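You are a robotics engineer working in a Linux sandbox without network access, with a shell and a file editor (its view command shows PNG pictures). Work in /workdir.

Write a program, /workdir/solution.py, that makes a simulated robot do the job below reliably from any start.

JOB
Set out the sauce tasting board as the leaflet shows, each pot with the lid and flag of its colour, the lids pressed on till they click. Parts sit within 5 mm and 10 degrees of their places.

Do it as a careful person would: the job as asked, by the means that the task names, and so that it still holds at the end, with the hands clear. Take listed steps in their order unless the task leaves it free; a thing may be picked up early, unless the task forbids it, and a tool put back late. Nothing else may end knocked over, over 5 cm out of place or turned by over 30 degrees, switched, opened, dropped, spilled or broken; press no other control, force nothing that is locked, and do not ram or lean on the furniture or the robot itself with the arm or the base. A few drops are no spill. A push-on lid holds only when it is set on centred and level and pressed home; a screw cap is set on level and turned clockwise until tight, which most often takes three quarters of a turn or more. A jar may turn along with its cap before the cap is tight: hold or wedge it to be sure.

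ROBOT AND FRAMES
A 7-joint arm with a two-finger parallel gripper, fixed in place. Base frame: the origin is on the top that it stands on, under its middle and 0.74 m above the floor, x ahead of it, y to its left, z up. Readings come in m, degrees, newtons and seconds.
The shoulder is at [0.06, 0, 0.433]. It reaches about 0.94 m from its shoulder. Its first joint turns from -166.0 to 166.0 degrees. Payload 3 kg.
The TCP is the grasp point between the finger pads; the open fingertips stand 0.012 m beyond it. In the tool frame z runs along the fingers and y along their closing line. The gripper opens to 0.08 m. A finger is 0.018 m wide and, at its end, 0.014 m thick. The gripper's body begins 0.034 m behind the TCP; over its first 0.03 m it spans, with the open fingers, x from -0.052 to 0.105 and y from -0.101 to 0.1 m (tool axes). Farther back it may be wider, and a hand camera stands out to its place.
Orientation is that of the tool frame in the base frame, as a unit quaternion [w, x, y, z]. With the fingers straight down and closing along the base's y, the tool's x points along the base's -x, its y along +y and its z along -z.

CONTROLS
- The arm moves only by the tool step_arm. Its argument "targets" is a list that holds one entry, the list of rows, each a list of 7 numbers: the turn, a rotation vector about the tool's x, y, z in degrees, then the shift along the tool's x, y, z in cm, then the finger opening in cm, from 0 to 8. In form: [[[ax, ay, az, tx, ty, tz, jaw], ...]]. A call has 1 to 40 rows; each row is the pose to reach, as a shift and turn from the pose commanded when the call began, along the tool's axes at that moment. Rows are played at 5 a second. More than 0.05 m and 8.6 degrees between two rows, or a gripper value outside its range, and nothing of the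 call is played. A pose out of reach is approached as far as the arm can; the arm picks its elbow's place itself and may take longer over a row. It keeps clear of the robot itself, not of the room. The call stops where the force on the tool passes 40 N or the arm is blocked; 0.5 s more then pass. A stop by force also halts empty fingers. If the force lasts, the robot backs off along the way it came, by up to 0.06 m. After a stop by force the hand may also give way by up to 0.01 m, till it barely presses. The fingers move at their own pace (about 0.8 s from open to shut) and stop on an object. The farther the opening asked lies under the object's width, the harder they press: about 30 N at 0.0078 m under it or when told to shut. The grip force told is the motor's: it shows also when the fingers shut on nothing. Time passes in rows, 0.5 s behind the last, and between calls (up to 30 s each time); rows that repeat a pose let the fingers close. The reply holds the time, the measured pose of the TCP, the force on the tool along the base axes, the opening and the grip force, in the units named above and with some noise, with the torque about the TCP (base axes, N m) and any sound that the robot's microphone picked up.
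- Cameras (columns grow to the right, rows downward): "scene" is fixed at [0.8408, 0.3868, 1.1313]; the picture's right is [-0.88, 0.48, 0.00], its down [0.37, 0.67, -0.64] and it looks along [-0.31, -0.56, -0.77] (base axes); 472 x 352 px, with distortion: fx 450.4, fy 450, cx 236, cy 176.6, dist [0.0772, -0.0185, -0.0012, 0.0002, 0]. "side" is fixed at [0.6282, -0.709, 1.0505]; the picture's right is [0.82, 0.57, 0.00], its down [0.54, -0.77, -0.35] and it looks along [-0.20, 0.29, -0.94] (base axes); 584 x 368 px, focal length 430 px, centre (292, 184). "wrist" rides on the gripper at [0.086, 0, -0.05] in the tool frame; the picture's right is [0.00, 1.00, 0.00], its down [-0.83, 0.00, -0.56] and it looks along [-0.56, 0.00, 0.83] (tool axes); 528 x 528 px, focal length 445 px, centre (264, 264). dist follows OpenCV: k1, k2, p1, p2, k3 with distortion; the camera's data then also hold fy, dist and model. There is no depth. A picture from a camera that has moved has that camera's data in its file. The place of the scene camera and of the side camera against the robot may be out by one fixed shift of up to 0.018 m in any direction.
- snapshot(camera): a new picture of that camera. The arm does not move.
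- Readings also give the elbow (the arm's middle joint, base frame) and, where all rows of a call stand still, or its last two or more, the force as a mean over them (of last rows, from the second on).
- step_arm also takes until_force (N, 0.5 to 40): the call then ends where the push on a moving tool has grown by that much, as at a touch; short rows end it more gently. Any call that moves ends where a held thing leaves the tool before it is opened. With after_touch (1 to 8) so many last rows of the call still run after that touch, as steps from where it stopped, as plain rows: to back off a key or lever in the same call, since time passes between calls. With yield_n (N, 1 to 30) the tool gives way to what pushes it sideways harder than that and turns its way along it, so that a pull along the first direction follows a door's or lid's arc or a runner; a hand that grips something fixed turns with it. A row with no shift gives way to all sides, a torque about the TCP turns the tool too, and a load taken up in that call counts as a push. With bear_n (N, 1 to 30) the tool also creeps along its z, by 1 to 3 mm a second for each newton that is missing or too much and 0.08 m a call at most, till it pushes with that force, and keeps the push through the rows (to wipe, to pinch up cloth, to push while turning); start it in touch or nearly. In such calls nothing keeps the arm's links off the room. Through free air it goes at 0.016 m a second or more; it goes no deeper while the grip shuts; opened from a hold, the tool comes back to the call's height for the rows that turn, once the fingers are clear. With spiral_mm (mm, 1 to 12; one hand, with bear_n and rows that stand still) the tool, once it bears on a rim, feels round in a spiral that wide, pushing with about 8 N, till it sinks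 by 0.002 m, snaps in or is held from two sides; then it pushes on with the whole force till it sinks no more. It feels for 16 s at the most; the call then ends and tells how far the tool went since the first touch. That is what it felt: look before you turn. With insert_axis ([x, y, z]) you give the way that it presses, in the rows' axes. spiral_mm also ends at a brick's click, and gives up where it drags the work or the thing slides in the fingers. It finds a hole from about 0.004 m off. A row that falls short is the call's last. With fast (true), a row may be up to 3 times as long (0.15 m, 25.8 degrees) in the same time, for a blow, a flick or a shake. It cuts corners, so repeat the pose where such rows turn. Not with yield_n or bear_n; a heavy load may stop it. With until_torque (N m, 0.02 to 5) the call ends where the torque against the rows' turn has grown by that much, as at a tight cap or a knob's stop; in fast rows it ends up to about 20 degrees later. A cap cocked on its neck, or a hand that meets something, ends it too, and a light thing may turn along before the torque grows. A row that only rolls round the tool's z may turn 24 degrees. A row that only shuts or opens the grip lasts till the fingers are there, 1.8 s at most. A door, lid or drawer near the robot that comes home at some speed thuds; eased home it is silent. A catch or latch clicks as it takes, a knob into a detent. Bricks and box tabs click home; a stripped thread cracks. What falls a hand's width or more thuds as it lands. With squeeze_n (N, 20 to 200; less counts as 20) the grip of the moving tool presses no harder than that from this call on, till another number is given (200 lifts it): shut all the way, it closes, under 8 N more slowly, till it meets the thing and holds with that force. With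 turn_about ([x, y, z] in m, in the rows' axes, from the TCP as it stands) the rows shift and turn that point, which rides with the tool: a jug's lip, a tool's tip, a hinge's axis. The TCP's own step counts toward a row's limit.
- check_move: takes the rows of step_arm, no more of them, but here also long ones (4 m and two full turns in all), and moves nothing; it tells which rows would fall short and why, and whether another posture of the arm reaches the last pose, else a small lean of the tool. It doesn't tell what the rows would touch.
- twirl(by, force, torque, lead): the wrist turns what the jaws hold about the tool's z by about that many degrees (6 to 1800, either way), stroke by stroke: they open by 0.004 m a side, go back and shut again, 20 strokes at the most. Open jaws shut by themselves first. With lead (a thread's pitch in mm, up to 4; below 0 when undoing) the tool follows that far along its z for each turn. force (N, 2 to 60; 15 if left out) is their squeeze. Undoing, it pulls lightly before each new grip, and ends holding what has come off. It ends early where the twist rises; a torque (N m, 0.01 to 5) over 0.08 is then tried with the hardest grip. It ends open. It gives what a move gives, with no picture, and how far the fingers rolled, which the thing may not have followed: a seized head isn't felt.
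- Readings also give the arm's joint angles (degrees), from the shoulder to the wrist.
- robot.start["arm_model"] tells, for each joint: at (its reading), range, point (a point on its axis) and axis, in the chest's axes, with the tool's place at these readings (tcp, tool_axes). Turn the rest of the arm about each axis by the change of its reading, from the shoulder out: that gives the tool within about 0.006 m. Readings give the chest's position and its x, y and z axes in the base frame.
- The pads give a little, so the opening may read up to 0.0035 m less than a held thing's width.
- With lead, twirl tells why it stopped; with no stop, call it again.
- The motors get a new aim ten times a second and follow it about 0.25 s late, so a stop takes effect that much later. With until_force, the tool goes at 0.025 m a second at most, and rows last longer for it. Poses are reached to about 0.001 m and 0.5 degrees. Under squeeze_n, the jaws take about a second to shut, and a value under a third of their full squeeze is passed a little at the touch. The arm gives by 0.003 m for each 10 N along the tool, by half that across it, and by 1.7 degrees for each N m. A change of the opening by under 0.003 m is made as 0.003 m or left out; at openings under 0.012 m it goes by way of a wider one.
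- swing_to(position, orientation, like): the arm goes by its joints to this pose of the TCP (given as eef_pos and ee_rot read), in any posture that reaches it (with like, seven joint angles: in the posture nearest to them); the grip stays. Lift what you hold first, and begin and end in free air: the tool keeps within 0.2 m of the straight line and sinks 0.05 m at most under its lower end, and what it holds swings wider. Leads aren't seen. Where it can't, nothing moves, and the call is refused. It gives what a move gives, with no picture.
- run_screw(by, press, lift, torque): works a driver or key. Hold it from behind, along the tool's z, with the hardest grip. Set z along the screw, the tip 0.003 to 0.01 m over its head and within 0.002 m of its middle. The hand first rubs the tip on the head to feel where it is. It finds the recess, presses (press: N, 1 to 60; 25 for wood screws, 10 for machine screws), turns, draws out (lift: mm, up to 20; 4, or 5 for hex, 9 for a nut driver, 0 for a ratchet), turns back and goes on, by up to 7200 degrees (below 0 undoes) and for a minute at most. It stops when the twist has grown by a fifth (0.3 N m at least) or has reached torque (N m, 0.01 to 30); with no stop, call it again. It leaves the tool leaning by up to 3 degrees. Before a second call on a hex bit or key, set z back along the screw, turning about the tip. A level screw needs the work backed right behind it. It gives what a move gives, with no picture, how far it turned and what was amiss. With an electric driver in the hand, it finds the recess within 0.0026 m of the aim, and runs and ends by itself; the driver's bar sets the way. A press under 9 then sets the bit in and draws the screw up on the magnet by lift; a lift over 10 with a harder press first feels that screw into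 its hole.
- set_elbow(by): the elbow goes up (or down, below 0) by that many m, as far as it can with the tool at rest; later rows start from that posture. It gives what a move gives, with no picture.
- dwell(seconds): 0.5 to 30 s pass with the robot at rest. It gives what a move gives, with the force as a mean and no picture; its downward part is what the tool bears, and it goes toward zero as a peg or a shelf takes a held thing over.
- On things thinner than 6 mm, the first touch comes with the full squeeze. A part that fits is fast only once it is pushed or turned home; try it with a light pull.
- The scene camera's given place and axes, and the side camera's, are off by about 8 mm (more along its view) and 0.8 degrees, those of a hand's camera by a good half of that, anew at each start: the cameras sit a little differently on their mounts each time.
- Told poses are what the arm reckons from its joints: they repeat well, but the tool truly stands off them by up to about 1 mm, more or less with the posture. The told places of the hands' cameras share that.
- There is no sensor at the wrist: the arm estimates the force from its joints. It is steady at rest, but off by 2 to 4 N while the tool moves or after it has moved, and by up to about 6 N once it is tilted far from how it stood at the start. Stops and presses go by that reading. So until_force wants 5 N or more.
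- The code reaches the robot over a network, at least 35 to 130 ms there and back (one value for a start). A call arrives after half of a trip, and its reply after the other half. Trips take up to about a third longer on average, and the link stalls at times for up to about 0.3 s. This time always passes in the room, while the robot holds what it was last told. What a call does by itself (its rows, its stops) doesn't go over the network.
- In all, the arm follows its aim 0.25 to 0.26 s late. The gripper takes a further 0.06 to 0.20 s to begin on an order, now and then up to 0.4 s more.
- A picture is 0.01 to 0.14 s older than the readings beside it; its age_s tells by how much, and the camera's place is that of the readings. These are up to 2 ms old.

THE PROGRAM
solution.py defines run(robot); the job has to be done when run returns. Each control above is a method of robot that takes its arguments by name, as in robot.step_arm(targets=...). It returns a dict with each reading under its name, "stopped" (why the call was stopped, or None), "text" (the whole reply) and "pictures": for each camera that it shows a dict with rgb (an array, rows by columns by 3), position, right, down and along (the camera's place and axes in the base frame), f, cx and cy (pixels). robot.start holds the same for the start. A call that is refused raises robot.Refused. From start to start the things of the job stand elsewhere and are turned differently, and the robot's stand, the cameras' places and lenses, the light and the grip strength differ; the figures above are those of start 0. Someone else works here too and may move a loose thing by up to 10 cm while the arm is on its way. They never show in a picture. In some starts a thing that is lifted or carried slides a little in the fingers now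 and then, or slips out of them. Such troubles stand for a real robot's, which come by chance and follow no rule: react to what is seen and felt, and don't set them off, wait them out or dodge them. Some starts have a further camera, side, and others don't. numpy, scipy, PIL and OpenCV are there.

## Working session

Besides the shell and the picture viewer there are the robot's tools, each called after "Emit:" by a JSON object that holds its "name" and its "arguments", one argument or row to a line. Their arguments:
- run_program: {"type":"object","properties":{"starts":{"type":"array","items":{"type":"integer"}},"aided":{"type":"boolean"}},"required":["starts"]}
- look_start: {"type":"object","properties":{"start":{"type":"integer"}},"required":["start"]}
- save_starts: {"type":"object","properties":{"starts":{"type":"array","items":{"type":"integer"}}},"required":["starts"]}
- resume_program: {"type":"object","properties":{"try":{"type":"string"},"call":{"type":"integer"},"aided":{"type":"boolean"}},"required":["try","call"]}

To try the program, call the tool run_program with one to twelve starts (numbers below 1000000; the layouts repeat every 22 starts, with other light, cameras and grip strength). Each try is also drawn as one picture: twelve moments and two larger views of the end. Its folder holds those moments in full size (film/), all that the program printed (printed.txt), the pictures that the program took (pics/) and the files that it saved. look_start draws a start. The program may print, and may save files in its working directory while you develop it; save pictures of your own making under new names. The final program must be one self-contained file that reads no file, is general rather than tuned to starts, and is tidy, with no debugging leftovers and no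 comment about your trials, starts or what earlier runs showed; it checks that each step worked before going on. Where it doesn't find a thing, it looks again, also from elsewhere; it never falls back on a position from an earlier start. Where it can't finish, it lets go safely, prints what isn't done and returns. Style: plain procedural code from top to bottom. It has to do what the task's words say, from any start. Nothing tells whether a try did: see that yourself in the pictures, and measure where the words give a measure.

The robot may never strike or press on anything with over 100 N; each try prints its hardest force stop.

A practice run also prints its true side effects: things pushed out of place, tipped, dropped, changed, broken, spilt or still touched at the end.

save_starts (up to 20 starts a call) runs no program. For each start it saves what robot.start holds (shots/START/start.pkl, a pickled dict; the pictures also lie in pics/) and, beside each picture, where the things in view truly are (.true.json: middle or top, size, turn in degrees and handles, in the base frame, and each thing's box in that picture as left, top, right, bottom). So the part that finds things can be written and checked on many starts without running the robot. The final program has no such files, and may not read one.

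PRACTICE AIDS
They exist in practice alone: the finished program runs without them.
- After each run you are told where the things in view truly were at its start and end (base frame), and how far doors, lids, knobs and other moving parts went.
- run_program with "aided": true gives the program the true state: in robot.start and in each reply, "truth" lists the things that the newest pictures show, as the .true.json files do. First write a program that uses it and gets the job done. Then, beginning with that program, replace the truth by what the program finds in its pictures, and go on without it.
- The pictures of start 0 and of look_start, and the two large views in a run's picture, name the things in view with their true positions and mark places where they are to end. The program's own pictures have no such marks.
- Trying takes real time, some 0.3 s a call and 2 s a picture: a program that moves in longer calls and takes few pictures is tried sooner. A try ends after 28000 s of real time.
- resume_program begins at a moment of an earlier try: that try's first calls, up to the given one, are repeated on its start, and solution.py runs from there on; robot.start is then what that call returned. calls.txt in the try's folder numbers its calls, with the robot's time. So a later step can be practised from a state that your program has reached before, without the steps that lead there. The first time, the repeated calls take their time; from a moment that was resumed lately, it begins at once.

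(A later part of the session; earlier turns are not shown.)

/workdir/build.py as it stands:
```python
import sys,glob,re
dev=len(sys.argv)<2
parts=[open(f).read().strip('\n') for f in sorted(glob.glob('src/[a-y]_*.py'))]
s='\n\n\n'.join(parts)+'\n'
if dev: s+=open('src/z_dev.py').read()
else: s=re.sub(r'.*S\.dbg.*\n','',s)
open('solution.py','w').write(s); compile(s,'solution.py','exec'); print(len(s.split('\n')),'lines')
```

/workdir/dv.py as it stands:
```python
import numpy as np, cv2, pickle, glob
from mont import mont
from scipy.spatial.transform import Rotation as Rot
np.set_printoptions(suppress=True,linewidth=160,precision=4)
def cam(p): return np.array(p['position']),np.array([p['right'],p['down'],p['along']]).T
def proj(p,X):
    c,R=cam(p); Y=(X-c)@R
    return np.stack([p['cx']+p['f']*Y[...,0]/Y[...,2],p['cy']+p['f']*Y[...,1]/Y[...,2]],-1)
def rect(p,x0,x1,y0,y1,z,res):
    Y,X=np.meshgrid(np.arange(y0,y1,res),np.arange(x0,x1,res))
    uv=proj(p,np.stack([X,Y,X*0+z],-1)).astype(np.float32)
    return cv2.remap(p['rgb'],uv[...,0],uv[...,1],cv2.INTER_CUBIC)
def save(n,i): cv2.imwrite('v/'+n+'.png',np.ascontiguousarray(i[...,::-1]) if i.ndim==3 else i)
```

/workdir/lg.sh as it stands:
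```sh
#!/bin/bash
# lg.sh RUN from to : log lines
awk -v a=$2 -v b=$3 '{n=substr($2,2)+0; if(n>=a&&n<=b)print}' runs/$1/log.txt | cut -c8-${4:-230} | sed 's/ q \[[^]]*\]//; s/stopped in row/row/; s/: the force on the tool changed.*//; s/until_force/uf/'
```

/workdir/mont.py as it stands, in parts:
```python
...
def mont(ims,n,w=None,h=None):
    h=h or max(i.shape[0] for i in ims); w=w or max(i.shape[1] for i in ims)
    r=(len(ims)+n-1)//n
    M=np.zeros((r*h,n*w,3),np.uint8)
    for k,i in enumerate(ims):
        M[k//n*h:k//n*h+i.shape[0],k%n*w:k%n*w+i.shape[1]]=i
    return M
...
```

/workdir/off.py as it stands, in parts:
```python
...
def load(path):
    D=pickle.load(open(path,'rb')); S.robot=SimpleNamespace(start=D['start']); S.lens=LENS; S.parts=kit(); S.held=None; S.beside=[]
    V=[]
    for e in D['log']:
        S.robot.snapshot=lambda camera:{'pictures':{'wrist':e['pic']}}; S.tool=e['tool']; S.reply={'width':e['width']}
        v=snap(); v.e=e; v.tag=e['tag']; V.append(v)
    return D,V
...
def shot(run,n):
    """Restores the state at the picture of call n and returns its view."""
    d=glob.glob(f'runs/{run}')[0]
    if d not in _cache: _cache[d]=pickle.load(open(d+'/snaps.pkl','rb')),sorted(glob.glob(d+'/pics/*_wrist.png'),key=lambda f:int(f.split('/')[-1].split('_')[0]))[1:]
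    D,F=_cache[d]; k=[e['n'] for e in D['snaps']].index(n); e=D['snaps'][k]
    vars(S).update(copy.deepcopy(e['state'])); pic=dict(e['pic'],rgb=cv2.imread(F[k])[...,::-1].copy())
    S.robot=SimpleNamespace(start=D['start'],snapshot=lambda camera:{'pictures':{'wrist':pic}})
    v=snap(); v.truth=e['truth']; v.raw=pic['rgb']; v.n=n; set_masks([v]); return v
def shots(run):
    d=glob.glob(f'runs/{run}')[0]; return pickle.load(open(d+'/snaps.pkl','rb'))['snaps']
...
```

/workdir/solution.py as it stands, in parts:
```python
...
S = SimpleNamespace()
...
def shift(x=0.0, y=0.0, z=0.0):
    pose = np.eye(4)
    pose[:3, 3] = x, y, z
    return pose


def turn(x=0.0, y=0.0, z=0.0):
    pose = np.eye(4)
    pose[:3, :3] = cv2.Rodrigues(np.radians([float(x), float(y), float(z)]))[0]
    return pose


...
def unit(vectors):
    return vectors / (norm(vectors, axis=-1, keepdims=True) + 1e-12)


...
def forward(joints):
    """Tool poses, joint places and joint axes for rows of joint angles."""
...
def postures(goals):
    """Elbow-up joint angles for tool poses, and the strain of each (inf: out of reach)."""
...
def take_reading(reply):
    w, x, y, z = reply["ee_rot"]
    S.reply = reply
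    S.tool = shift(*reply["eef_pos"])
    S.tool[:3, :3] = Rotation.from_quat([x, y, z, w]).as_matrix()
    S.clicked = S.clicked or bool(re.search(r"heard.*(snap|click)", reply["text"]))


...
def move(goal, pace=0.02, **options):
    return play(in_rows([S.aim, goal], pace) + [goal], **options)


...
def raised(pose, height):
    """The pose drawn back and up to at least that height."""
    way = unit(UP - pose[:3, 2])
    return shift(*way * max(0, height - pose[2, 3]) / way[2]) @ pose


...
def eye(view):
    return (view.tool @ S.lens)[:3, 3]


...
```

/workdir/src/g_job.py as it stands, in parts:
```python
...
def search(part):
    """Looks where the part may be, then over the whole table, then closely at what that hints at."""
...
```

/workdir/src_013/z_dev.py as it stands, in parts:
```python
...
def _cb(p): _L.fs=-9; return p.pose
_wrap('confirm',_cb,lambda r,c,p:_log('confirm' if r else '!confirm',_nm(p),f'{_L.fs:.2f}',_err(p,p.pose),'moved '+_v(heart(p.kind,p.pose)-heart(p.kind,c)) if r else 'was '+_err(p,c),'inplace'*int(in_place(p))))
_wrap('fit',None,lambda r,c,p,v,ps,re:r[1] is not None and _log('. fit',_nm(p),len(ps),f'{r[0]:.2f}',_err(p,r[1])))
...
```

```bash
cd /workdir; cat > t27.py <<'E'
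import glob,re,numpy as np,collections
R=collections.defaultdict(list); SP=collections.defaultdict(list); why=collections.Counter()
for d in sorted(glob.glob('runs/014*')):
    L=[l for l in open(d+'/log.txt') if 'EXP' in l]
    for i,l in enumerate(L):
        m=re.search(r'EXP (\w+) mag (\S+) \[(.*?)\] sunk (\S+)',l)
        if not m: continue
        if d.endswith(('21','18')) and m[1] in('lid','pot','cup'): continue
        o=np.array(m[3].split(),float); R[m[1],float(m[2])].append(float(m[4]))
        if i+2<len(L) and 'spiral' in L[i+1]:
            s=re.search(r'sunk (\S+) (\d+)s (.*)',L[i+1]); mv=re.search(r'moved \[(.*?)\]\[(.*?)\] board \[(.*?)\]',L[i+2]); why[re.sub(r'[\d.]+','#',s[3])[:150]]+=1
            SP[m[1]].append(f"{m[2]}:{float(s[1]):.0f}"+(f"(r{np.linalg.norm(np.array(mv[2].split(),float)):.0f} b{np.linalg.norm(np.array(mv[3].split(),float)):.1f})" if mv else ''))
for k in sorted(R): print(k,f'{np.mean(np.array(R[k])>2.5):.2f}',len(R[k]),sorted(x for x in R[k] if x<12))
for k in SP: print(k,' '.join(SP[k]))
for k in why: print(why[k],k)
E
python3 t27.py
```

```text
('cup', 0.0) 1.00 9 [3.7]
('cup', 1.0) 1.00 8 []
('cup', 1.7) 1.00 8 [2.8, 11.4]
('cup', 2.5) 0.50 8 [-0.8, 0.4, 0.8, 1.9]
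('flag', 0.0) 0.57 51 [-3.4, -3.1, -3.0, -2.9, -2.8, -2.8, -2.8, -2.7, -2.6, 1.1, 1.2, 1.6, 1.8, 1.8, 1.8, 1.9, 2.1, 2.2, 2.2, 2.5, 2.5, 2.5, 2.7, 2.9, 3.0, 3.0, 3.0, 3.2, 3.3, 11.9]
('flag', 1.0) 0.64 47 [-3.5, -3.5, -3.2, -2.7, -2.6, -2.6, -2.2, -2.2, -1.8, -1.4, -0.4, -0.3, -0.2, -0.1, 0.1, 0.2, 2.1, 2.6, 2.8, 3.3, 3.3, 3.3, 3.4, 3.4, 3.5]
('flag', 1.7) 0.23 30 [-3.3, -3.1, -2.7, -0.7, -0.4, -0.3, -0.3, -0.1, -0.0, 0.1, 0.2, 0.2, 0.2, 0.2, 0.6, 0.6, 0.7, 0.7, 1.1, 1.3, 1.5, 1.5, 1.8]
('flag', 2.5) 0.07 30 [-3.3, -3.0, -0.9, -0.4, -0.3, -0.2, -0.1, -0.0, 0.0, 0.0, 0.3, 0.3, 0.3, 0.4, 0.4, 0.5, 0.7, 0.7, 0.7, 0.8, 0.9, 1.1, 1.1, 1.1, 1.2, 1.4, 1.5, 1.9, 8.4]
('handle', 0.0) 0.29 34 [-4.1, -2.3, -1.7, -1.6, -1.5, -1.5, -1.4, -1.2, -0.5, -0.5, 0.0, 0.0, 0.1, 0.2, 0.9, 0.9, 1.0, 1.1, 1.1, 1.2, 1.2, 1.4, 1.6, 2.1, 3.5, 3.6, 3.8, 11.2, 11.9]
('handle', 1.0) 0.38 32 [-3.1, -2.5, -1.8, -1.8, -1.4, -1.4, -1.2, -0.8, -0.7, -0.4, -0.3, 0.4, 0.8, 0.9, 0.9, 1.0, 1.1, 1.1, 1.3, 2.0, 3.0, 3.2, 3.3, 3.5, 11.3, 11.8]
('handle', 1.7) 0.25 16 [-2.5, -1.9, -1.7, -1.5, -1.1, -1.1, -0.9, -0.8, -0.6, -0.2, -0.2, 0.9, 4.8, 10.8]
('handle', 2.5) 0.12 16 [-3.1, -2.4, -2.0, -1.4, -1.3, -1.2, -1.1, -0.7, -0.3, -0.1, -0.1, 1.2, 1.5, 1.8, 3.6]
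('lid', 2.2) 0.06 16 [-0.7, -0.5, -0.5, -0.4, -0.3, -0.3, -0.2, -0.2, -0.1, 0.0, 0.1, 0.2, 0.6, 0.7, 2.3, 5.9]
('pot', 0.0) 0.79 19 [0.1, 0.3, 0.7, 0.9]
('pot', 1.0) 0.00 1 [0.7]
('pot', 3.5) 0.25 16 [-0.4, -0.4, -0.3, -0.3, -0.2, -0.1, 0.2, 0.3, 0.5, 0.5, 0.7, 0.7, 4.7, 11.2, 11.6]
pot 3.5:7(r12 b0.9) 3.5:14(r2 b10.2) 3.5:14(r0 b0.2) 3.5:13(r0 b0.4) 3.5:14(r0 b0.4) 3.5:13(r0 b0.2) 1:16 3.5:14(r0 b0.2) 3.5:13(r6 b1.5) 3.5:11(r17 b0.1) 3.5:5(r12 b0.5) 3.5:15(r0 b6.0) 3.5:14(r1 b0.2)
lid 2.2:6 2.2:7 2.2:6 2.2:6 2.2:6 2.2:6 2.2:4 2.2:6 2.2:6 2.2:6 2.2:5 2.2:6 2.2:5 2.2:6 2.2:6
flag 1.7:14(r0 b0.2) 2.5:15(r0 b0.2) 1.7:14(r1 b0.1) 2.5:14(r1 b0.3) 1.7:14(r0 b0.3) 2.5:14(r0 b0.1) 2.5:15(r7 b0.3) 1:14(r0 b0.3) 1.7:14(r0 b0.2) 2.5:14(r0 b0.5) 1.7:15(r1 b0.3) 2.5:15(r2 b0.4) 1.7:15(r5 b0.5) 2.5:15(r2 b0.3) 1.7:14(r0 b0.4) 2.5:13(r0 b0.4) 1.7:14(r0 b0.5) 2.5:14(r0 b0.2) 1:15(r4 b0.2) 1.7:16(r4 b0.2) 2.5:16(r3 b0.2) 2.5:1(r6 b0.1) 1.7:14(r0 b0.1) 2.5:14(r0 b0.1) 1:14(r0 b0.4) 2.5:14(r0 b0.2) 1:10(r1 b0.2) 1.7:11(r1 b0.2) 2.5:11(r0 b0.4) 1:-2(r1 b0.5) 1:-2(r1 b0.3) 1:12 1:4(r1 b0.4) 1.7:14(r6 b0.2) 2.5:2(r12 b0.3) 1.7:14(r0 b0.3) 2.5:14(r0 b0.2) 1:0(r5 b0.1) 1.7:14(r3 b0.3) 2.5:15(r1 b0.2) 1.7:15(r0 b0.1) 2.5:15(r0 b0.2) 1:14(r0 b0.3) 1.7:14(r5 b0.7) 2.5:15(r1 b0.2) 1.7:14(r0 b0.3) 2.5:14(r0 b0.3) 1.7:16(r5 b1.3) 2.5:15(r7 b0.1) 1:-3(r1 b0.4) 1.7:-2(r1 b0.4) 1:-2(r0 b0.5) 1:-2(r7 b0.3) 1:-1(r0 b0.1) 1.7:15(r6 b0.1) 2.5:16(r4 b0.5) 1:11(r0 b0.2) 1.7:11(r1 b0.2) 2.5:-2(r3 b0.2) 1:11 1.7:14(r0 b0.4) 2.5:14(r0 b0.1) 1.7:14(r0 b0.1) 2.5:14(r0 b0.1) 2.5:14(r0 b0.1) 1:14(r0 b0.1) 2.5:14(r0 b0.3) 2.5:14(r0 b0.2)
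cup 2.5:1(r2 b0.1) 2.5:6(r11 b0.2) 2.5:15(r1 b0.7) 2.5:14(r1 b0.2)
handle 1:11(r1 b0.1) 1.7:4(r0 b0.1) 2.5:8(r2 b0.2) 1:9 1:13(r1 b0.4) 2.5:1(r0 b0.1) 1:12 1:13(r8 b0.2) 1:12(r1 b0.6) 1.7:10(r1 b0.5) 2.5:30(r0 b0.2) 1:12(r1 b0.2) 1.7:1(r0 b0.1) 2.5:12(r1 b0.6) 1:-1(r0 b0.2) 1:12 1.7:11(r1 b0.6) 2.5:-2(r1 b0.2) 2.5:12(r1 b0.3) 1:18(r6 b3.4) 1.7:4(r0 b1.1) 1.7:12(r0 b0.4) 2.5:12(r0 b0.3) 2.5:14(r2 b8.2) 1:-1(r3 b0.2) 1:14 1:11(r1 b7.6) 1.7:1(r1 b0.6) 2.5:1(r0 b0.4) 1:-0(r0 b0.4) 1:26 1.7:13(r1 b11.6) 2.5:12(r1 b0.2) 1:1(r0 b0.1) 1.7:1(r0 b0.1) 2.5:1(r0 b0.2) 1:1(r0 b0.5) 1:1(r0 b0.6) 1:1(r0 b0.2) 1.7:12(r1 b0.5) 2.5:9(r1 b0.3) 1:1(r0 b0.2) 1.7:-1(r0 b0.2) 2.5:-1(r0 b0.2) 1.7:12(r1 b0.4) 2.5:-1(r1 b0.2)
102 stopped in row #: it sank and bears again, or is held from two sides; the commanded pose is now the measured one
43 None
1 stopped in row #: the force on the tool passed its limit at # N (the readings are from after the stop); the commanded pose is now the measured one
```

```bash
cd /workdir; python3 rep.py 014 | sed 's/!confirm/!c/g' | cut -c1-700; for s in 6 15 17 19; do awk '/PLAN/{p=($5~/handle/); if(p)print "'$s'",$2,$5,$9,$10; k=0} p&&/see_held|confirm/&&k<3{k++; print "    ",$2,$3,$(NF-8),$(NF-7),$(NF-6),$(NF-5),$(NF-4),$(NF-3),$(NF-2),$(NF-1),$NF} p&&/EXP handle/{printf "%s:%s ",$6,$10} p&&/EXP   spiral/{printf "(sp %s %s %s) ",$5,$6,$8} p&&/EXP   home/{print "home",$5}' runs/014_start$s/log.txt; done
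```

```text
6 |  | 882.4 #465 END [] real 1010s pics 121 swings 7
15 | [heard: thud#392] !c:bH#393 park:bH#440 !c:bH#482 park:bH#493 !c:bH#537 | 1196.0 #575 END ['black_handle-'] real 1311s pics 149 swings 6
17 | !lose:gP#55 | 962.8 #475 END [] real 1070s pics 124 swings 5
18 | lost9:oF#36 !c:yP#96 park:yP#168 [out of reach#172] !travel:#172 park:yP#172 [out of reach#176] !travel:#176 park:yP#176 [out of reach#180] !travel:#180 park:yP#180 [out of reach#184] !travel:#184 park:yP#184 [out of reach#188] !travel:#188 park:yP#188 [out of reach#192] !travel:#192 park:yP#192 [out of reach#196] !travel:#196 park:yP#196 [out of reach#200] !travel:#200 park:yP#200 [out of reach#204] !travel:#204 park:yP#204 [out of reach#208] !travel:#208 park:yP#208 [out of reach#212] !travel:#212 park:yP#212 [out of reach#216] !travel:#216 [out of reach#260] !travel:#260 [heard: thud#261] !c:yL#263 park:oC#294 !c:oC#482 park:gC#519 !c:gC#533 [out of reach#570] !c:bH#645 | 1342.5 #686
19 | !c:bH#515 | 1155.1 #552 END [] real 1370s pics 144 swings 6
21 | [SLIP#77] !travel:#77 !lose:yP#77 park:rP#88 [SLIP#94] !lose:rP#94 lost3:rP#107 lost9:rP#135 lost3:rP#146 park:yP#146 lost9:rP#188 lost3:rP#199 lost3:rP#209 lost9:rP#278 lost3:rP#289 lost3:rP#299 !c:rL#366 !c:rL#391 !c:rL#416 !c:rL#441 !c:rL#466 !c:rL#491 !c:rL#516 !c:rL#541 !c:rL#566 !c:rL#591 !c:rL#616 !c:rL#641 !c:rL#666 !c:gF#796 !c:gF#850 !c:gF#904 !c:gC#1016 lost3:oF#1025 !c:gC#1052 lost3:gC#1061 lost9:gC#1088 lost3:gC#1099 lost3:gC#1110 !c:bH#1152 !c:bH#1191 !c:bH#1245 park:gC#1255 !c:gC#1258 park:bH#1258 !c:bH#1310 lost3:gC#1320 lost9:gC#1348 | 2858.1 #1348 END ['red_pot', 'red_lid', 'green_cup', 'black_handle-', 'black_handle+'] real 3326s pics 371 swings 15
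6 #372 black_handle- lean 24,24
     #375 confirm [-0.5 -0.5 -0.5] ttilt 0 moved [0.1 -0.7 0.0]
     #381 see_held 103] tilt 1 err [-0.6 -0.2 1.5] ttilt 0
     #383 see_held 78] tilt 8 err [2.8 2.3 -0.1] ttilt 1
1:-2.5 (sp [16.2 -1.1] 1.2) 1.7:-0.9 (sp [13.2 1.1] -0.6) 2.5:-1.4 (sp [13.2 3.1] -1.4) 0:-1.4 0:-1.6 0:-1.7 1:12.3 home 12.4
6 #409 black_handle+ lean 27,27
     #413 confirm [-0.6 -0.5 -0.5] ttilt 0 moved [-0.0 -0.6 0.0]
     #419 see_held 104] tilt 1 err [-0.1 0.1 0.7] ttilt 1
     #421 see_held 80] tilt 0 err [-0.8 0.0 1.6] ttilt 0
1:12.9 1.7:-0.2 (sp [1.2 -0.1] 11.6) 2.5:-1.2 (sp [12.2 -5.9] -0.8) 0:12.7 home 13.1
15 #355 black_handle- lean 24,24
     #358 confirm [-0.4 0.6 -0.5] ttilt 0 moved [-0.3 0.8 0.0]
     #364 see_held 100] tilt 0 err [-0.2 0.6 0.9] ttilt 0
     #366 see_held 78] tilt 0 err [0.4 0.6 1.6] ttilt 0
1:-0.8 (sp [2.1 -1.1] 11.1) 1.7:-0.6 (sp [5.6 0.7] 4.1) 2.5:1.8 (sp [6.0 -3.7] 7.8) 0:2.1 0:1.1 0:1.6 1:2.0 (sp [8.4 -6.1] 9.3) home 12.9
15 #403 black_handle+ lean 27,27
     #406 confirm [-0.2 0.6 -0.5] ttilt 0 moved [0.1 0.6 0.0]
     #412 see_held 102] tilt 1 err [0.9 0.6 1.1] ttilt 1
     #414 see_held 79] tilt 0 err [2.5 0.4 1.2] ttilt 0
1:-0.4 (sp [1.1 0.7] 12.6) 1.7:13.8 2.5:-0.1 (sp [-9.9 8.2] 0.7) 0:0.0 0:1.0 0:0.0 1:1.3 (sp [1.1 1.6] 12.5) home 13.3
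15 #440 black_handle- lean 23,27
     #443 confirm [0.8 -0.0 0.9] ttilt 87 moved [0.9 -0.1 0.1]
     #450 see_held 50] tilt 93 err [4.5 2.4 -3.9] ttilt 92
     #455 confirm [0.5 -4.5 2.1] ttilt 87 moved [-2.5 -7.6 0.1]
15 #455 black_handle- lean 56,36
     #458 confirm [-0.1 2.4 2.0] ttilt 87 moved [-0.5 6.9 -0.0]
     #465 see_held 104] tilt 0 err [-1.1 3.0 1.3] ttilt 5
     #467 see_held 80] tilt 0 err [-0.1 3.9 1.4] ttilt 5
1:-1.2 (sp [-23.4 -0.1] 12.8) 1.7:19.2 2.5:19.7 0:19.2 home 32.6
15 #493 black_handle- lean 22,33
     #496 confirm [0.1 0.8 0.2] ttilt 82 moved [0.4 0.7 -0.1]
     #503 see_held 56] tilt 92 err [-0.1 0.7 -4.7] ttilt 92
     #508 confirm [0.3 4.3 2.0] ttilt 87 moved [-0.6 4.6 0.2]
15 #508 black_handle- lean 56,36
     #511 confirm [0.2 4.4 2.3] ttilt 87 moved [-0.1 -0.0 0.6]
     #518 see_held 103] tilt 0 err [-0.5 1.8 1.4] ttilt 4
     #520 see_held 81] tilt 0 err [-0.8 3.8 1.6] ttilt 4
1:0.4 (sp [-7.2 1.6] 12.5) 1.7:-0.2 (sp [-15.3 -0.4] 9.6) 2.5:1.5 (sp [-18.3 2.4] 29.5) 0:18.9 home 31.0
17 #378 black_handle- lean 24,24
     #381 confirm [0.1 0.5 -0.5] ttilt 0 moved [-0.1 0.4 0.0]
     #387 see_held 105] tilt 1 err [0.3 1.3 1.0] ttilt 1
     #389 see_held 80] tilt 1 err [-0.2 1.5 1.4] ttilt 2
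1:-1.4 (sp [0.6 4.0] 11.8) 1.7:-1.7 (sp [8.2 4.3] 1.2) 2.5:-1.1 (sp [2.3 4.1] 12.4) 0:-1.2 0:-1.5 0:-1.5 1:-1.8 (sp [12.7 4.4] -0.7) 1:-1.4 (sp [0.4 3.5] 11.8) home 12.5
17 #420 black_handle+ lean 27,27
     #423 confirm [-0.1 0.4 -0.5] ttilt 0 moved [-0.2 0.2 0.0]
     #429 see_held 104] tilt 1 err [-0.3 1.2 1.2] ttilt 0
     #431 see_held 80] tilt 0 err [0.4 0.8 1.7] ttilt 1
1:11.8 1.7:-2.5 (sp [0.2 -1.6] 11.0) 2.5:-2.4 (sp [11.6 0.9] -1.6) 0:12.2 home 12.2
19 #446 black_handle+ lean 24,24
     #449 confirm [-0.5 -0.4 -0.5] ttilt 0 moved [-0.4 -0.9 0.0]
     #455 see_held 103] tilt 1 err [-0.5 0.1 1.6] ttilt 1
     #457 see_held 79] tilt 0 err [-0.8 -0.5 1.2] ttilt 1
1:13.3 1.7:-1.1 (sp [0.7 0.7] 11.6) 2.5:-1.3 (sp [0.3 -0.1] 12.3) 0:12.6 home 12.7
19 #473 black_handle- lean 27,27
     #477 confirm [1.2 -0.5 -0.5] ttilt 0 moved [1.3 -0.9 0.0]
     #484 see_held 103] tilt 0 err [-2.2 0.2 0.6] ttilt 0
     #486 see_held 79] tilt 0 err [-1.7 -0.3 0.9] ttilt 0
1:14.1 1.7:4.8 2.5:-0.3 (sp [-10.2 -1.6] 13.6) 0:-0.5 0:-4.1 0:-2.3 1:-1.8 (sp [-9.1 -3.5] -0.9) 1:1.1 (sp [-2.2 0.8] 14.3) home 15.5
```

```bash
cd /workdir && cat > t28.py <<'E'
exec(open('off.py').read())
ims=[]
for d in sorted(glob.glob('runs/01[1-4]*')):
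    prev=None
    for e in shots(d[5:]):
        h=e['state']['held']
        if h and h.kind=='handle' and not prev['state']['held']:
            g=e['state']['grip']; lean=np.degrees(np.arcsin(g[2,0])); roll=np.degrees(np.arcsin(g[2,1]))
            if lean<15 or abs(roll)>20:
                v=shot(d[5:],e['n']); i=v.raw[60:400,130:400].copy(); cv2.putText(i,f"{d[6:].replace('start','')}:{e['n']} l{lean:.0f} r{roll:.0f}",(5,15),0,.5,(255,255,0)); ims.append(i)
        prev=e
print(len(ims)); save('a',mont(ims[:21],7))
E
python3 t28.py
```

```text
16
```

View /workdir/v/a.png

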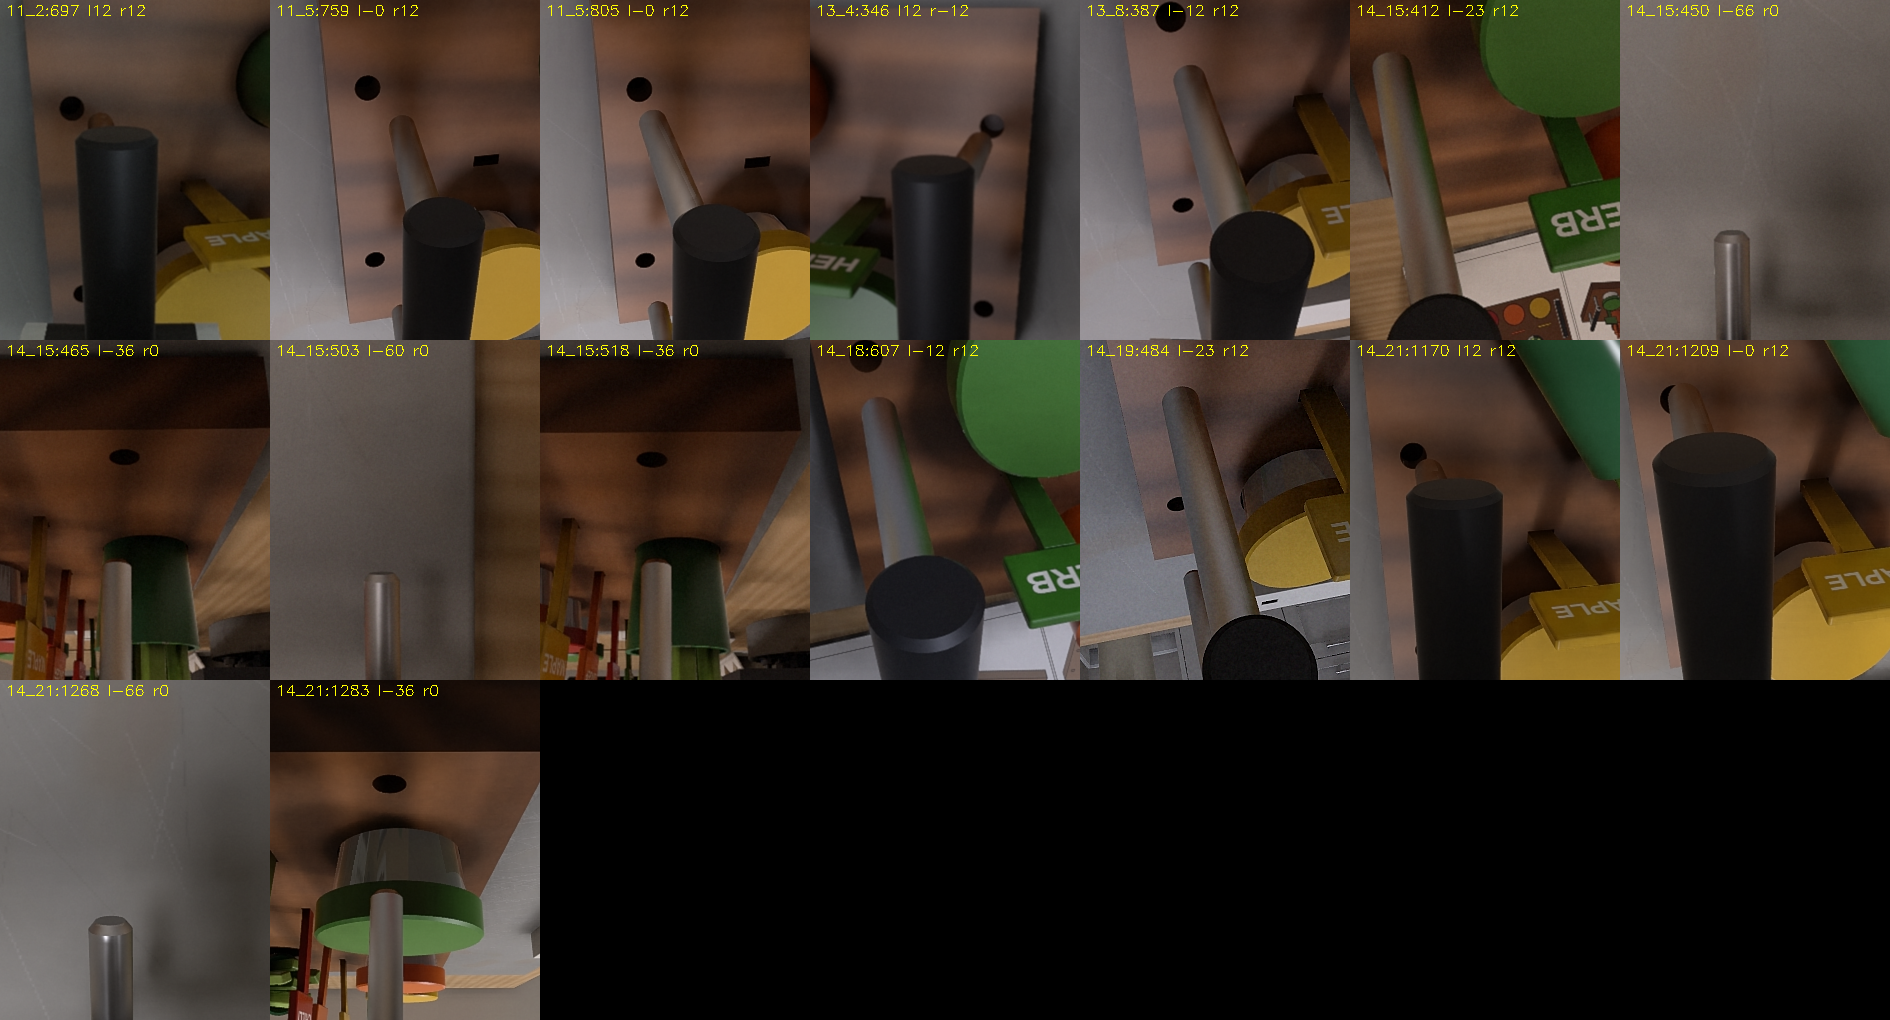

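```bash
cd /workdir; ./lg.sh 014_start21 72 79 150 | grep -v " . fit\|check:\|see_board"; ./lg.sh 014_start21 88 95 220 | grep -v " . fit\|check:\|see_board"; echo;  ./lg.sh 014_start18 36 100 150 | grep "PLAN\|confirm\|EXP" | head -24; ./lg.sh 014_start18 168 176 300 | grep -v " . fit"; grep "#172 " runs/014_start18/log.txt | head -1
```

```text
#72  confirm yellow_pot 0.31 at [433 -735 31] tilt 0 err [-0.1 1.0 0.0] ttilt 0 moved [0.5 0.2 0.0] 
#73  . step_ 14 {'uf': 9} [433.0 -734.6 44.7] F [0 0 -1] w64.0  
#74  . step_ 7 {'squeeze_n': 20} [433.0 -734.7 44.7] F [0 0 -1] w50.4  
#75  . step_ 8  [432.8 -735.0 94.2] F [-1 -1 -3] w48.4  
#77   . step_ 20  [380.4 -559.3 125.9] F [-1 -1 -1] w29.9 !STOP row 16: the held thing left the tool; the
#77  !travel failed
#77  !lose yellow_pot
#78   . step_ 7  [380.4 -559.1 125.9] F [-1 -1 -1] w40.0  
#79   . step_ 6  [397.2 -568.0 183.0] F [-1 1 -1] w40.0  
#88 find_parts 3 lost: []
#88 == PLAN red_pot PARK cost 11.0 lean 23,60 
#90   . step_ 25  [621.9 -413.2 80.7] F [0 0 1] w64.0  
#91  confirm red_pot 0.27 at [578 -414 23] tilt 83 err [-0.3 1.4 0.6] ttilt 83 moved [0.2 0.5 -0.0] 
#92  . step_ 14 {'uf': 9} [599.3 -413.1 25.3] F [-1 0 0] w64.0  
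#93  . step_ 7 {'squeeze_n': 20} [599.3 -413.2 25.3] F [-1 0 1] w49.5  
#94  . step_ 8  [599.0 -413.6 65.7] F [-0 0 -2] w32.6 !STOP row 6: the held thing left the tool; the commanded pose is now the measured one ['heard: thud']
#94  !lose red_pot
#95   . step_ 7  [599.0 -413.6 65.7] F [-0 0 -2] w42.5  

#36 == PLAN red_pot final cost 0.3 lean 9,12 
#39  confirm red_pot 0.36 at [456 159 27] tilt 21 err [-0.3 0.9 0.8] ttilt 21 moved [-0.4 0.1 -0.0] 
#47  EXP   moved [0.1 -0.0 -0.1][-0.0 -0.0 -0.0] board [-0.3 -0.1 -0.1][0.0 -0.0 -0.0]
#48  EXP pot mag 3.5 [-1.1 3.5] sunk -0.3
#49  EXP   spiral [0.8 0.6] sunk 13.8 3s row 3: it sank and bears again, or is held from two sides; the commanded pose is now the me
#51  EXP   moved [0.0 -0.0 -0.1][-0.0 -0.2 -0.0] board [0.2 -0.1 -0.1][0.0 -0.0 0.0]
#52  EXP pot mag 0 [-0.6 -0.6] sunk 13.6
#53  EXP   home 13.6 False
#56  confirm red_pot 0.40 at [267 326 44] tilt 0 err [0.1 0.4 0.8] ttilt 0 moved [0.0 0.0 1.0] inplace
#56 == PLAN yellow_pot final cost 0.9 lean 12,12 
#59  confirm yellow_pot 0.23 at [411 -4 31] tilt 0 err [0.8 0.2 0.0] ttilt 0 moved [0.5 0.5 0.0] 
#67  EXP   moved [0.0 -0.0 -0.0][0.0 -0.0 0.0] board [0.1 0.3 0.1][-0.0 -0.0 -0.1]
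#68  EXP pot mag 3.5 [2.4 3.0] sunk 0.1
#69  EXP   spiral [-2.2 2.9] sunk 6.3 17s None
#71  EXP   moved [0.0 -0.0 0.0][-0.0 -0.0 0.0] board [0.5 0.0 -0.1][0.0 -0.0 -0.4]
#72  EXP pot mag 0 [1.5 -1.0] sunk 3.4
#73  EXP   home 4.8 False
#75  EXP   moved [0.0 -0.0 0.0][-0.0 -0.0 0.0] board [-0.1 0.1 0.9][0.0 -0.0 0.3]
#76  EXP pot mag 0 [-0.1 -1.3] sunk 6.1
#77  EXP   home 7.1 False
#79  EXP   moved [0.0 -0.0 0.0][-0.0 -0.0 0.0] board [0.1 -0.1 -0.6][-0.0 -0.0 -0.4]
#80  EXP pot mag 0 [0.6 0.3] sunk 8.0
#81  EXP   home 8.7 False
#83  EXP   moved [0.0 -0.0 0.0][-0.0 -0.0 0.0] board [0.2 0.4 0.0][-0.0 0.0 0.0]
#168  confirm green_pot 0.24 at [267 397 44] tilt 0 err [-0.2 0.3 0.6] ttilt 0 moved [-0.2 -0.5 0.5] inplace
#168 == PLAN yellow_pot PARK cost 8.2 lean 2,48 
#169   check: would fall short: row 15, 16, 17, 18, 19, 20, 21, 22, 23, 24, 25 (row 15: joint 7 at its end (1 is at the shoulder); short by 0.004 m and 122.0 degrees; another posture of the arm reaches the last pose)
#169   swing
#170    . step_ 8  [272.2 490.2 300.4] F [1 1 -1] w64.5  
#171    . swing   [255.4 196.3 300.2] F [1 -0 0] w64.5  
#172   . step_ 7  [255.4 196.0 297.1] F [0 -0 0] w64.5  ['out of reach, approached as far as the arm can: row 1 (row 1: joint 4, 7 at its end (1 is at the shoulder); short by 0.013 m and 0.0 degrees)']
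#172  !travel failed
#172 == PLAN yellow_pot PARK cost 8.2 lean 2,48 
#173   check: would fall short: row 3 (row 3: joint 4, 7 at its end (1 is at the shoulder); short by 0.173 m and 1.0 degrees; another posture of the arm reaches the last pose)
#173   swing
#174    . step_ 3  [255.5 196.2 300.2] F [0 -0 0] w64.5  
#175    . swing   [255.5 196.1 300.9] F [1 -1 -0] w64.5  
#176   . step_ 7  [255.3 195.9 296.7] F [1 -0 0] w64.5  ['out of reach, approached as far as the arm can: row 1 (row 1: joint 4, 7 at its end (1 is at the shoulder); short by 0.013 m and 1.0 degrees)']
#176  !travel failed
#176 == PLAN yellow_pot PARK cost 8.2 lean 2,48 
 359.3 #172   . step_ 7  [255.4 196.0 297.1] F [0 -0 0] w64.5 q [73 -43 -36 174 -34 50 118]  ['out of reach, approached as far as the arm can: row 1 (row 1: joint 4, 7 at its end (1 is at the shoulder); short by 0.013 m and 0.0 degrees)']
```

View /workdir/runs/014_start18/film.png

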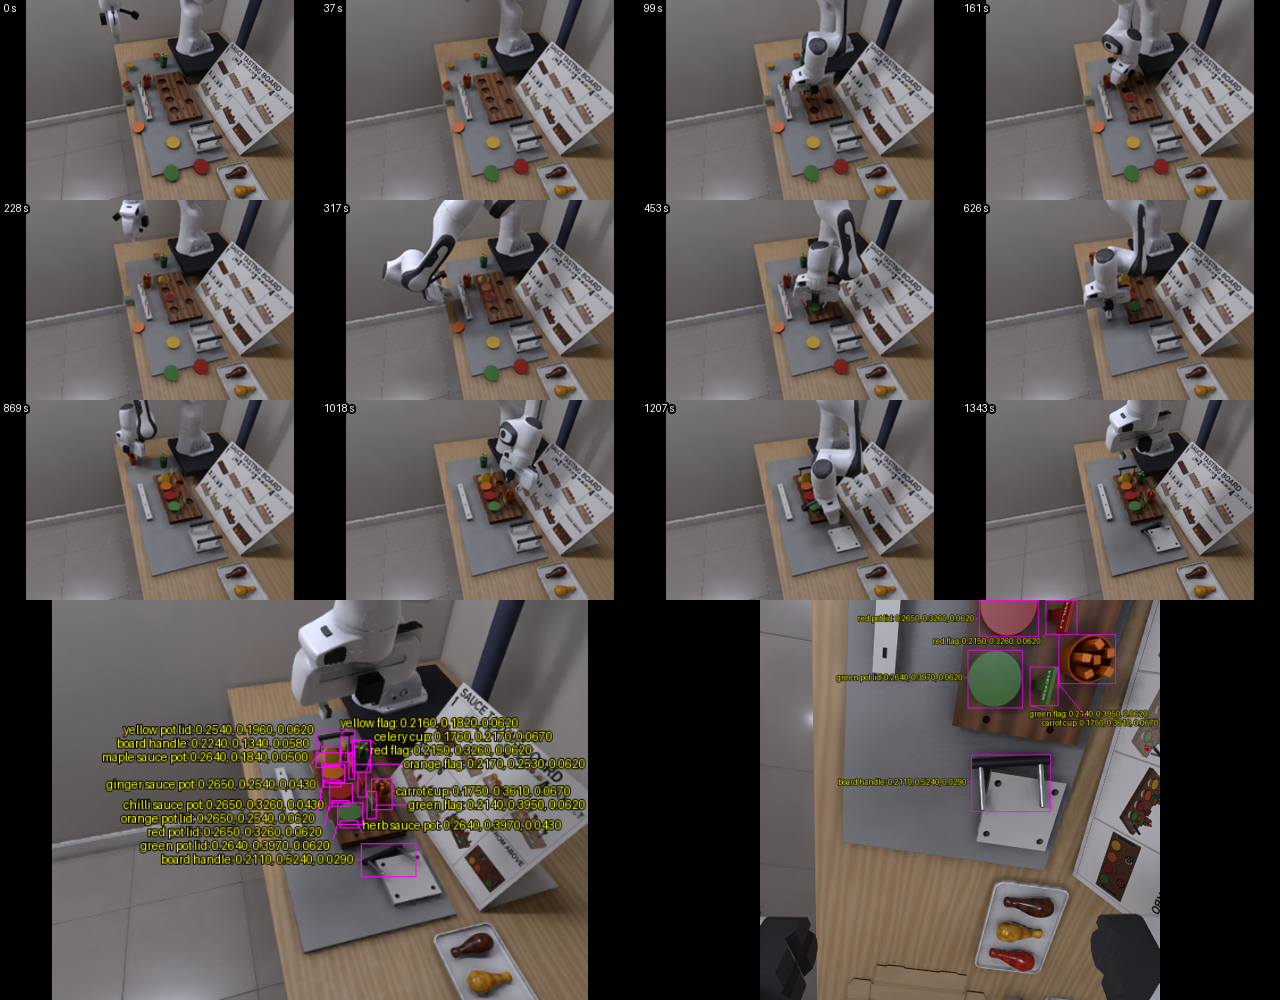

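```bash
cd /workdir && awk '{n=substr($2,2)+0; if((n>=63&&n<=77)||(n>=566&&n<=572)||(n>=598&&n<=606))print}' runs/014_start18/log.txt | grep " \. s\|PLAN\|see_held" | cut -c8-200 | sed 's/: the force on the tool changed.*//'; python3 - <<'E'
import pickle
D=pickle.load(open('/workdir/runs/014_start18/snaps.pkl','rb')); print(D['start']['arm_model']['range']); print(D['start']['arm_model']['point'],D['start']['arm_model']['tcp'])
E
grep -h "passed its limit" runs/014_start18/log.txt | cut -c1-200
```

```text
#64   . step_ 24  [266.9 182.3 100.8] F [0 1 -0] w50.7 q [66 23 -31 160 -87 0 -6]  
#65  see_held [0.6 -0.3 -1.7][0.2 -0.3 0.0] [0.6, 0.73, 0.74, 0.73, 0.74] at [267 182 90] tilt 0 err [0.2 0.4 1.6] ttilt 0
#66  . step_ 5  [266.5 182.8 76.3] F [1 0 -0] w50.7 q [64 30 -27 154 -103 -0 12]  
#67  see_held [0.0 -0.0 -0.0][0.0 -0.0 0.0] [0.76, 0.76, 0.76, 0.76, 0.76] at [267 183 65] tilt 0 err [-0.2 -0.2 1.1] ttilt 1
#68  . step_ 15 {'until_force': 6} [266.3 178.5 68.9] F [2 0 1] w50.7 q [59 31 -23 152 -108 1 18] STOP stopped in row 7
#69  . step_ 3 {'bear_n': 10, 'spiral_mm': 5} [263.9 182.9 62.7] F [-2 2 10] w50.5 q [61 32 -24 152 -99 0 9]  
#70  . step_ 4  [268.9 181.5 73.6] F [0 -0 -1] w50.5 q [60 29 -24 153 -103 1 12]  
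#71  see_held [0.0 -0.0 0.0][-0.0 -0.0 0.0] [0.11, 0.17, 0.23, 0.05, 0.05] at [269 182 62] tilt 0 err [-2.7 4.5 -2.6] ttilt 20
#72  . step_ 15 {'until_force': 6} [268.2 181.2 65.5] F [1 0 2] w50.5 q [56 31 -20 151 -110 2 19] STOP stopped in row 7
#73  . step_ 13 {'until_force': 12} [267.6 180.4 64.1] F [2 0 -0] w50.5 q [55 31 -19 151 -110 3 20] STOP stopped in row 5
#74  . step_ 4  [267.5 182.1 75.8] F [0 1 -1] w50.5 q [61 29 -24 154 -101 1 10]  
#75  see_held [0.0 -0.0 0.0][-0.0 -0.0 0.0] [0.11, 0.19, 0.2, 0.07, 0.05] at [268 182 65] tilt 0 err [-3.2 4.1 -4.4] ttilt 22
#76  . step_ 14 {'until_force': 6} [267.5 182.9 63.7] F [1 1 -1] w50.5 q [57 31 -20 151 -107 2 17] STOP stopped in row 9
#77  . step_ 13 {'until_force': 12} [267.1 182.6 62.7] F [2 0 -2] w48.9 q [56 31 -20 151 -108 2 18] STOP stopped in row 4
#566  . step_ 7  [178.8 218.4 85.7] F [1 1 -0] w59.4 q [44 24 17 171 14 -8 30]  
#567  . step_ 7  [186.8 221.6 145.3] F [1 0 -1] w59.4 q [71 4 -4 174 35 10 17]  
#568 == PLAN black_handle- final cost 1.8 lean 24,24 
#570    . step_ 6  [186.9 223.1 165.0] F [1 0 -2] w46.5 q [164 22 -86 171 68 30 -4]  ['out of reach, approached as far as the arm can: row 2 (row 2: joint 1 at its end (1 is at the shoulder); s
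#571    . swing   [126.6 610.5 300.3] F [0 0 -0] w25.6 q [90 21 -1 112 -31 52 -71]  
#572   . step_ 6  [162.5 610.9 130.9] F [1 -0 -0] w25.6 q [89 40 -6 109 -37 35 -63]  
#599   . step_ 21  [227.1 508.7 146.0] F [1 1 -0] w25.8 q [66 32 3 118 10 46 -100]  
#600   . step_ 4  [202.3 543.0 135.1] F [1 -0 -1] w25.8 q [68 37 6 111 7 47 -111]  
#602  . step_ 15 {'until_force': 9} [189.6 531.1 77.3] F [1 -0 -0] w25.8 q [68 43 6 112 6 41 -111]  
#603  . step_ 7 {'squeeze_n': 60} [189.7 531.2 77.5] F [1 -0 -0] w13.0 q [68 43 6 112 6 41 -111]  
#604  . step_ 8  [189.5 530.5 127.1] F [1 -0 -2] w13.0 q [69 36 6 114 7 45 -111]  
#606   . step_ 7  [225.4 446.7 132.6] F [1 0 -3] w13.0 q [64 28 4 129 8 39 -117]  
[[-164.0, 164.0], [-99.0, 99.0], [-164.0, 164.0], [6.0, 174.0], [-164.0, 164.0], [-33.0, 179.0], [-209.0, 119.0]]
[[0.06, 0.0, 0.0], [0.06, 0.0, 0.0], [0.004, -0.0152, 0.3107], [0.0814, 0.0092, 0.3258], [0.3839, 0.1022, 0.0932], [0.3839, 0.1022, 0.0932], [0.468, 0.1278, -0.0139]] [0.468, 0.1277, -0.1139]
 779.4 #391  . step_ 3 {'bear_n': 10, 'spiral_mm': 5} [221.7 252.7 104.3] F [2 2 3] w3.4 q [64 22 -18 165 -48 -9 6] STOP stopped in row 3: the force on the tool passed its limit at 40 N (the readings 
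 779.4 #391  EXP   spiral [0.8 -3.6] sunk 1.4 3s stopped in row 3: the force on the tool passed its limit at 40 N (the readings are from after the stop); the commanded pose is now the measured one
```

```bash
cd /workdir && ./lg.sh 014_start17 50 68 150 | grep -v " . fit\|check:\|see_board" | head -12; cat > ex_hand.py <<'E'

def run(robot):
    S.robot=robot; S.clicked=False; take_reading(robot.start); S.aim=S.tool; S.jaw=.08
    move(raised(S.aim,.45),.04)
    c=robot.start['pictures']['side']; a=np.array(c['along']); out=[]
    p=np.array(c['position'])+a*.33
    for lean,spin in ((180,0),(90,0),(90,90)):
        best=None; G=[]
        z0=a; x0=unit(np.cross(a,[0,1,0])); R=np.eye(4); R[:3,:3]=np.c_[x0,np.cross(z0,x0),z0]
        for h in range(0,360,15): G.append(shift(*p)@R@turn(z=h)@turn(y=lean)@turn(z=spin)@shift(z=.06))
        J,st=postures(G); k=st.argmin(); x,y,z,w=Rotation.from_matrix(G[k][:3,:3]).as_quat().tolist()
        try: take_reading(robot.swing_to(position=G[k][:3,3].tolist(),orientation=[w,x,y,z],like=J[k].tolist()))
        except robot.Refused as e: print(e); continue
        out.append((S.tool,robot.snapshot(camera='side')['pictures']['side']))
    pickle.dump(out,open('hand.pkl','wb'))
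E
python3 build.py && cp solution.py v/keep.py && cat ex_hand.py >> solution.py
```

```text
#50  . step_ 7  [367.4 -469.0 116.7] F [2 1 1] w63.6  
#51  confirm yellow_pot 0.27 at [368 -468 43] tilt 0 err [1.0 0.4 0.3] ttilt 0 moved [0.9 0.2 0.5] inplace
#51 == PLAN green_pot final cost 0.0 lean 0,0 
#53   . step_ 9  [277.7 -692.8 104.1] F [1 1 2] w63.6  
#54  confirm green_pot 0.22 at [279 -693 31] tilt 0 err [0.4 0.0 0.0] ttilt 0 moved [0.4 0.1 -0.0] 
#55  . step_ 15 {'uf': 9} [278.5 -693.7 103.2] F [-0 0 2] w63.6 STOP row 4: the force on the to
#55  !lose green_pot
#56   . step_ 7  [278.3 -693.2 103.8] F [-0 -2 3] w73.5  
#57   . step_ 6  [278.5 -693.1 163.1] F [1 2 1] w73.8  
#59  . step_ 20  [353.0 -678.1 298.8] F [-0 1 1] w79.8  
#62  . step_ 15  [268.0 -666.4 307.9] F [0 3 2] w79.8  
#65  . step_ 15  [213.7 -734.1 298.3] F [1 0 1] w79.8  
1331 lines
```

Emit:
{"name": "run_program", "arguments": {
  "starts": [0],
  "aided": true
}}

```text
start 0: the program ran to its end; ended at 2 s after 4 calls; force stops 0; side effects: none; picture: runs/015_start0/film.png
truly, at the start (base frame, m): maple sauce pot middle [0.464, -0.655, 0.031], turned 17.0 degrees; yellow flag middle [0.44, -0.326, 0.05], turned 90.0 degrees; ginger sauce pot middle [0.379, -0.736, 0.031], turned 34.0 degrees; orange flag middle [0.44, -0.462, 0.05], turned 90.0 degrees; chilli sauce pot middle [0.505, -0.358, 0.027], turned 142.0 degrees; red flag middle [0.44, -0.258, 0.05], turned 90.0 degrees; herb sauce pot middle [0.345, -0.597, 0.031], turned 90.0 degrees; green flag middle [0.44, -0.394, 0.05], turned 90.0 degrees; celery cup middle [0.18, -0.792, 0.021], turned -160.0 degrees; carrot cup middle [0.209, -0.673, 0.055], turned 3.0 degrees; board handle middle [0.238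, -0.12, 0.046], turned 90.0 degrees; board handle middle [0.238, -0.04, 0.046], turned 90.0 degrees; yellow pot lid middle [0.447, -0.154, 0.016], turned -176.0 degrees; orange pot lid middle [0.495, -0.268, 0.014], turned 157.0 degrees; red pot lid middle [0.304, 0.023, 0.015], turned 1.0 degrees; green pot lid middle [0.47, 0.027, 0.013], turned -78.0 degrees
truly, at the end (base frame, m): maple sauce pot middle [0.464, -0.655, 0.031], turned 17.0 degrees; yellow flag middle [0.44, -0.326, 0.05], turned 90.0 degrees; ginger sauce pot middle [0.379, -0.736, 0.031], turned 34.0 degrees; orange flag middle [0.44, -0.462, 0.05], turned 90.0 degrees; chilli sauce pot middle [0.505, -0.358, 0.027], turned 142.0 degrees; red flag middle [0.44, -0.258, 0.05], turned 90.0 degrees; herb sauce pot middle [0.345, -0.597, 0.031], turned 90.0 degrees; green flag middle [0.44, -0.394, 0.05], turned 90.0 degrees; celery cup middle [0.18, -0.792, 0.021], turned -160.0 degrees; carrot cup middle [0.209, -0.673, 0.055], turned 3.0 degrees; board handle middle [0.238, -0.12, 0.046], turned 90.0 degrees; board handle middle [0.238, -0.04, 0.046], turned 90.0 degrees; yellow pot lid middle [0.447, -0.154, 0.016], turned -176.0 degrees; orange pot lid middle [0.495, -0.268, 0.014], turned 157.0 degrees; red pot lid middle [0.304, 0.023, 0.015], turned 1.0 degrees; green pot lid middle [0.47, 0.027, 0.013], turned -78.0 degrees
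it found no way there; nothing moved
it found no way there; nothing moved
it found no way there; nothing moved
```

```bash
cd /workdir; python3 - <<'E'
s=open('ex_hand.py').read()
i=s.index("        J,st=postures(G)"); j=s.index("        out.append")
s=s[:i]+'''        J,st=postures(G); k=st.argmin(); print(st[k],J[k].round())
        for q in np.linspace(S.reply['joint angles'],J[k],5)[1:]:
            g=forward(q[None])[0][0]; x,y,z,w=Rotation.from_matrix(g[:3,:3]).as_quat().tolist()
            try: take_reading(robot.swing_to(position=g[:3,3].tolist(),orientation=[w,x,y,z],like=q.tolist()))
            except robot.Refused as e: print(e)
'''+s[j:]
open('ex_hand.py','w').write(s)
E
python3 build.py && cat ex_hand.py >> solution.py
```

```text
1331 lines
```

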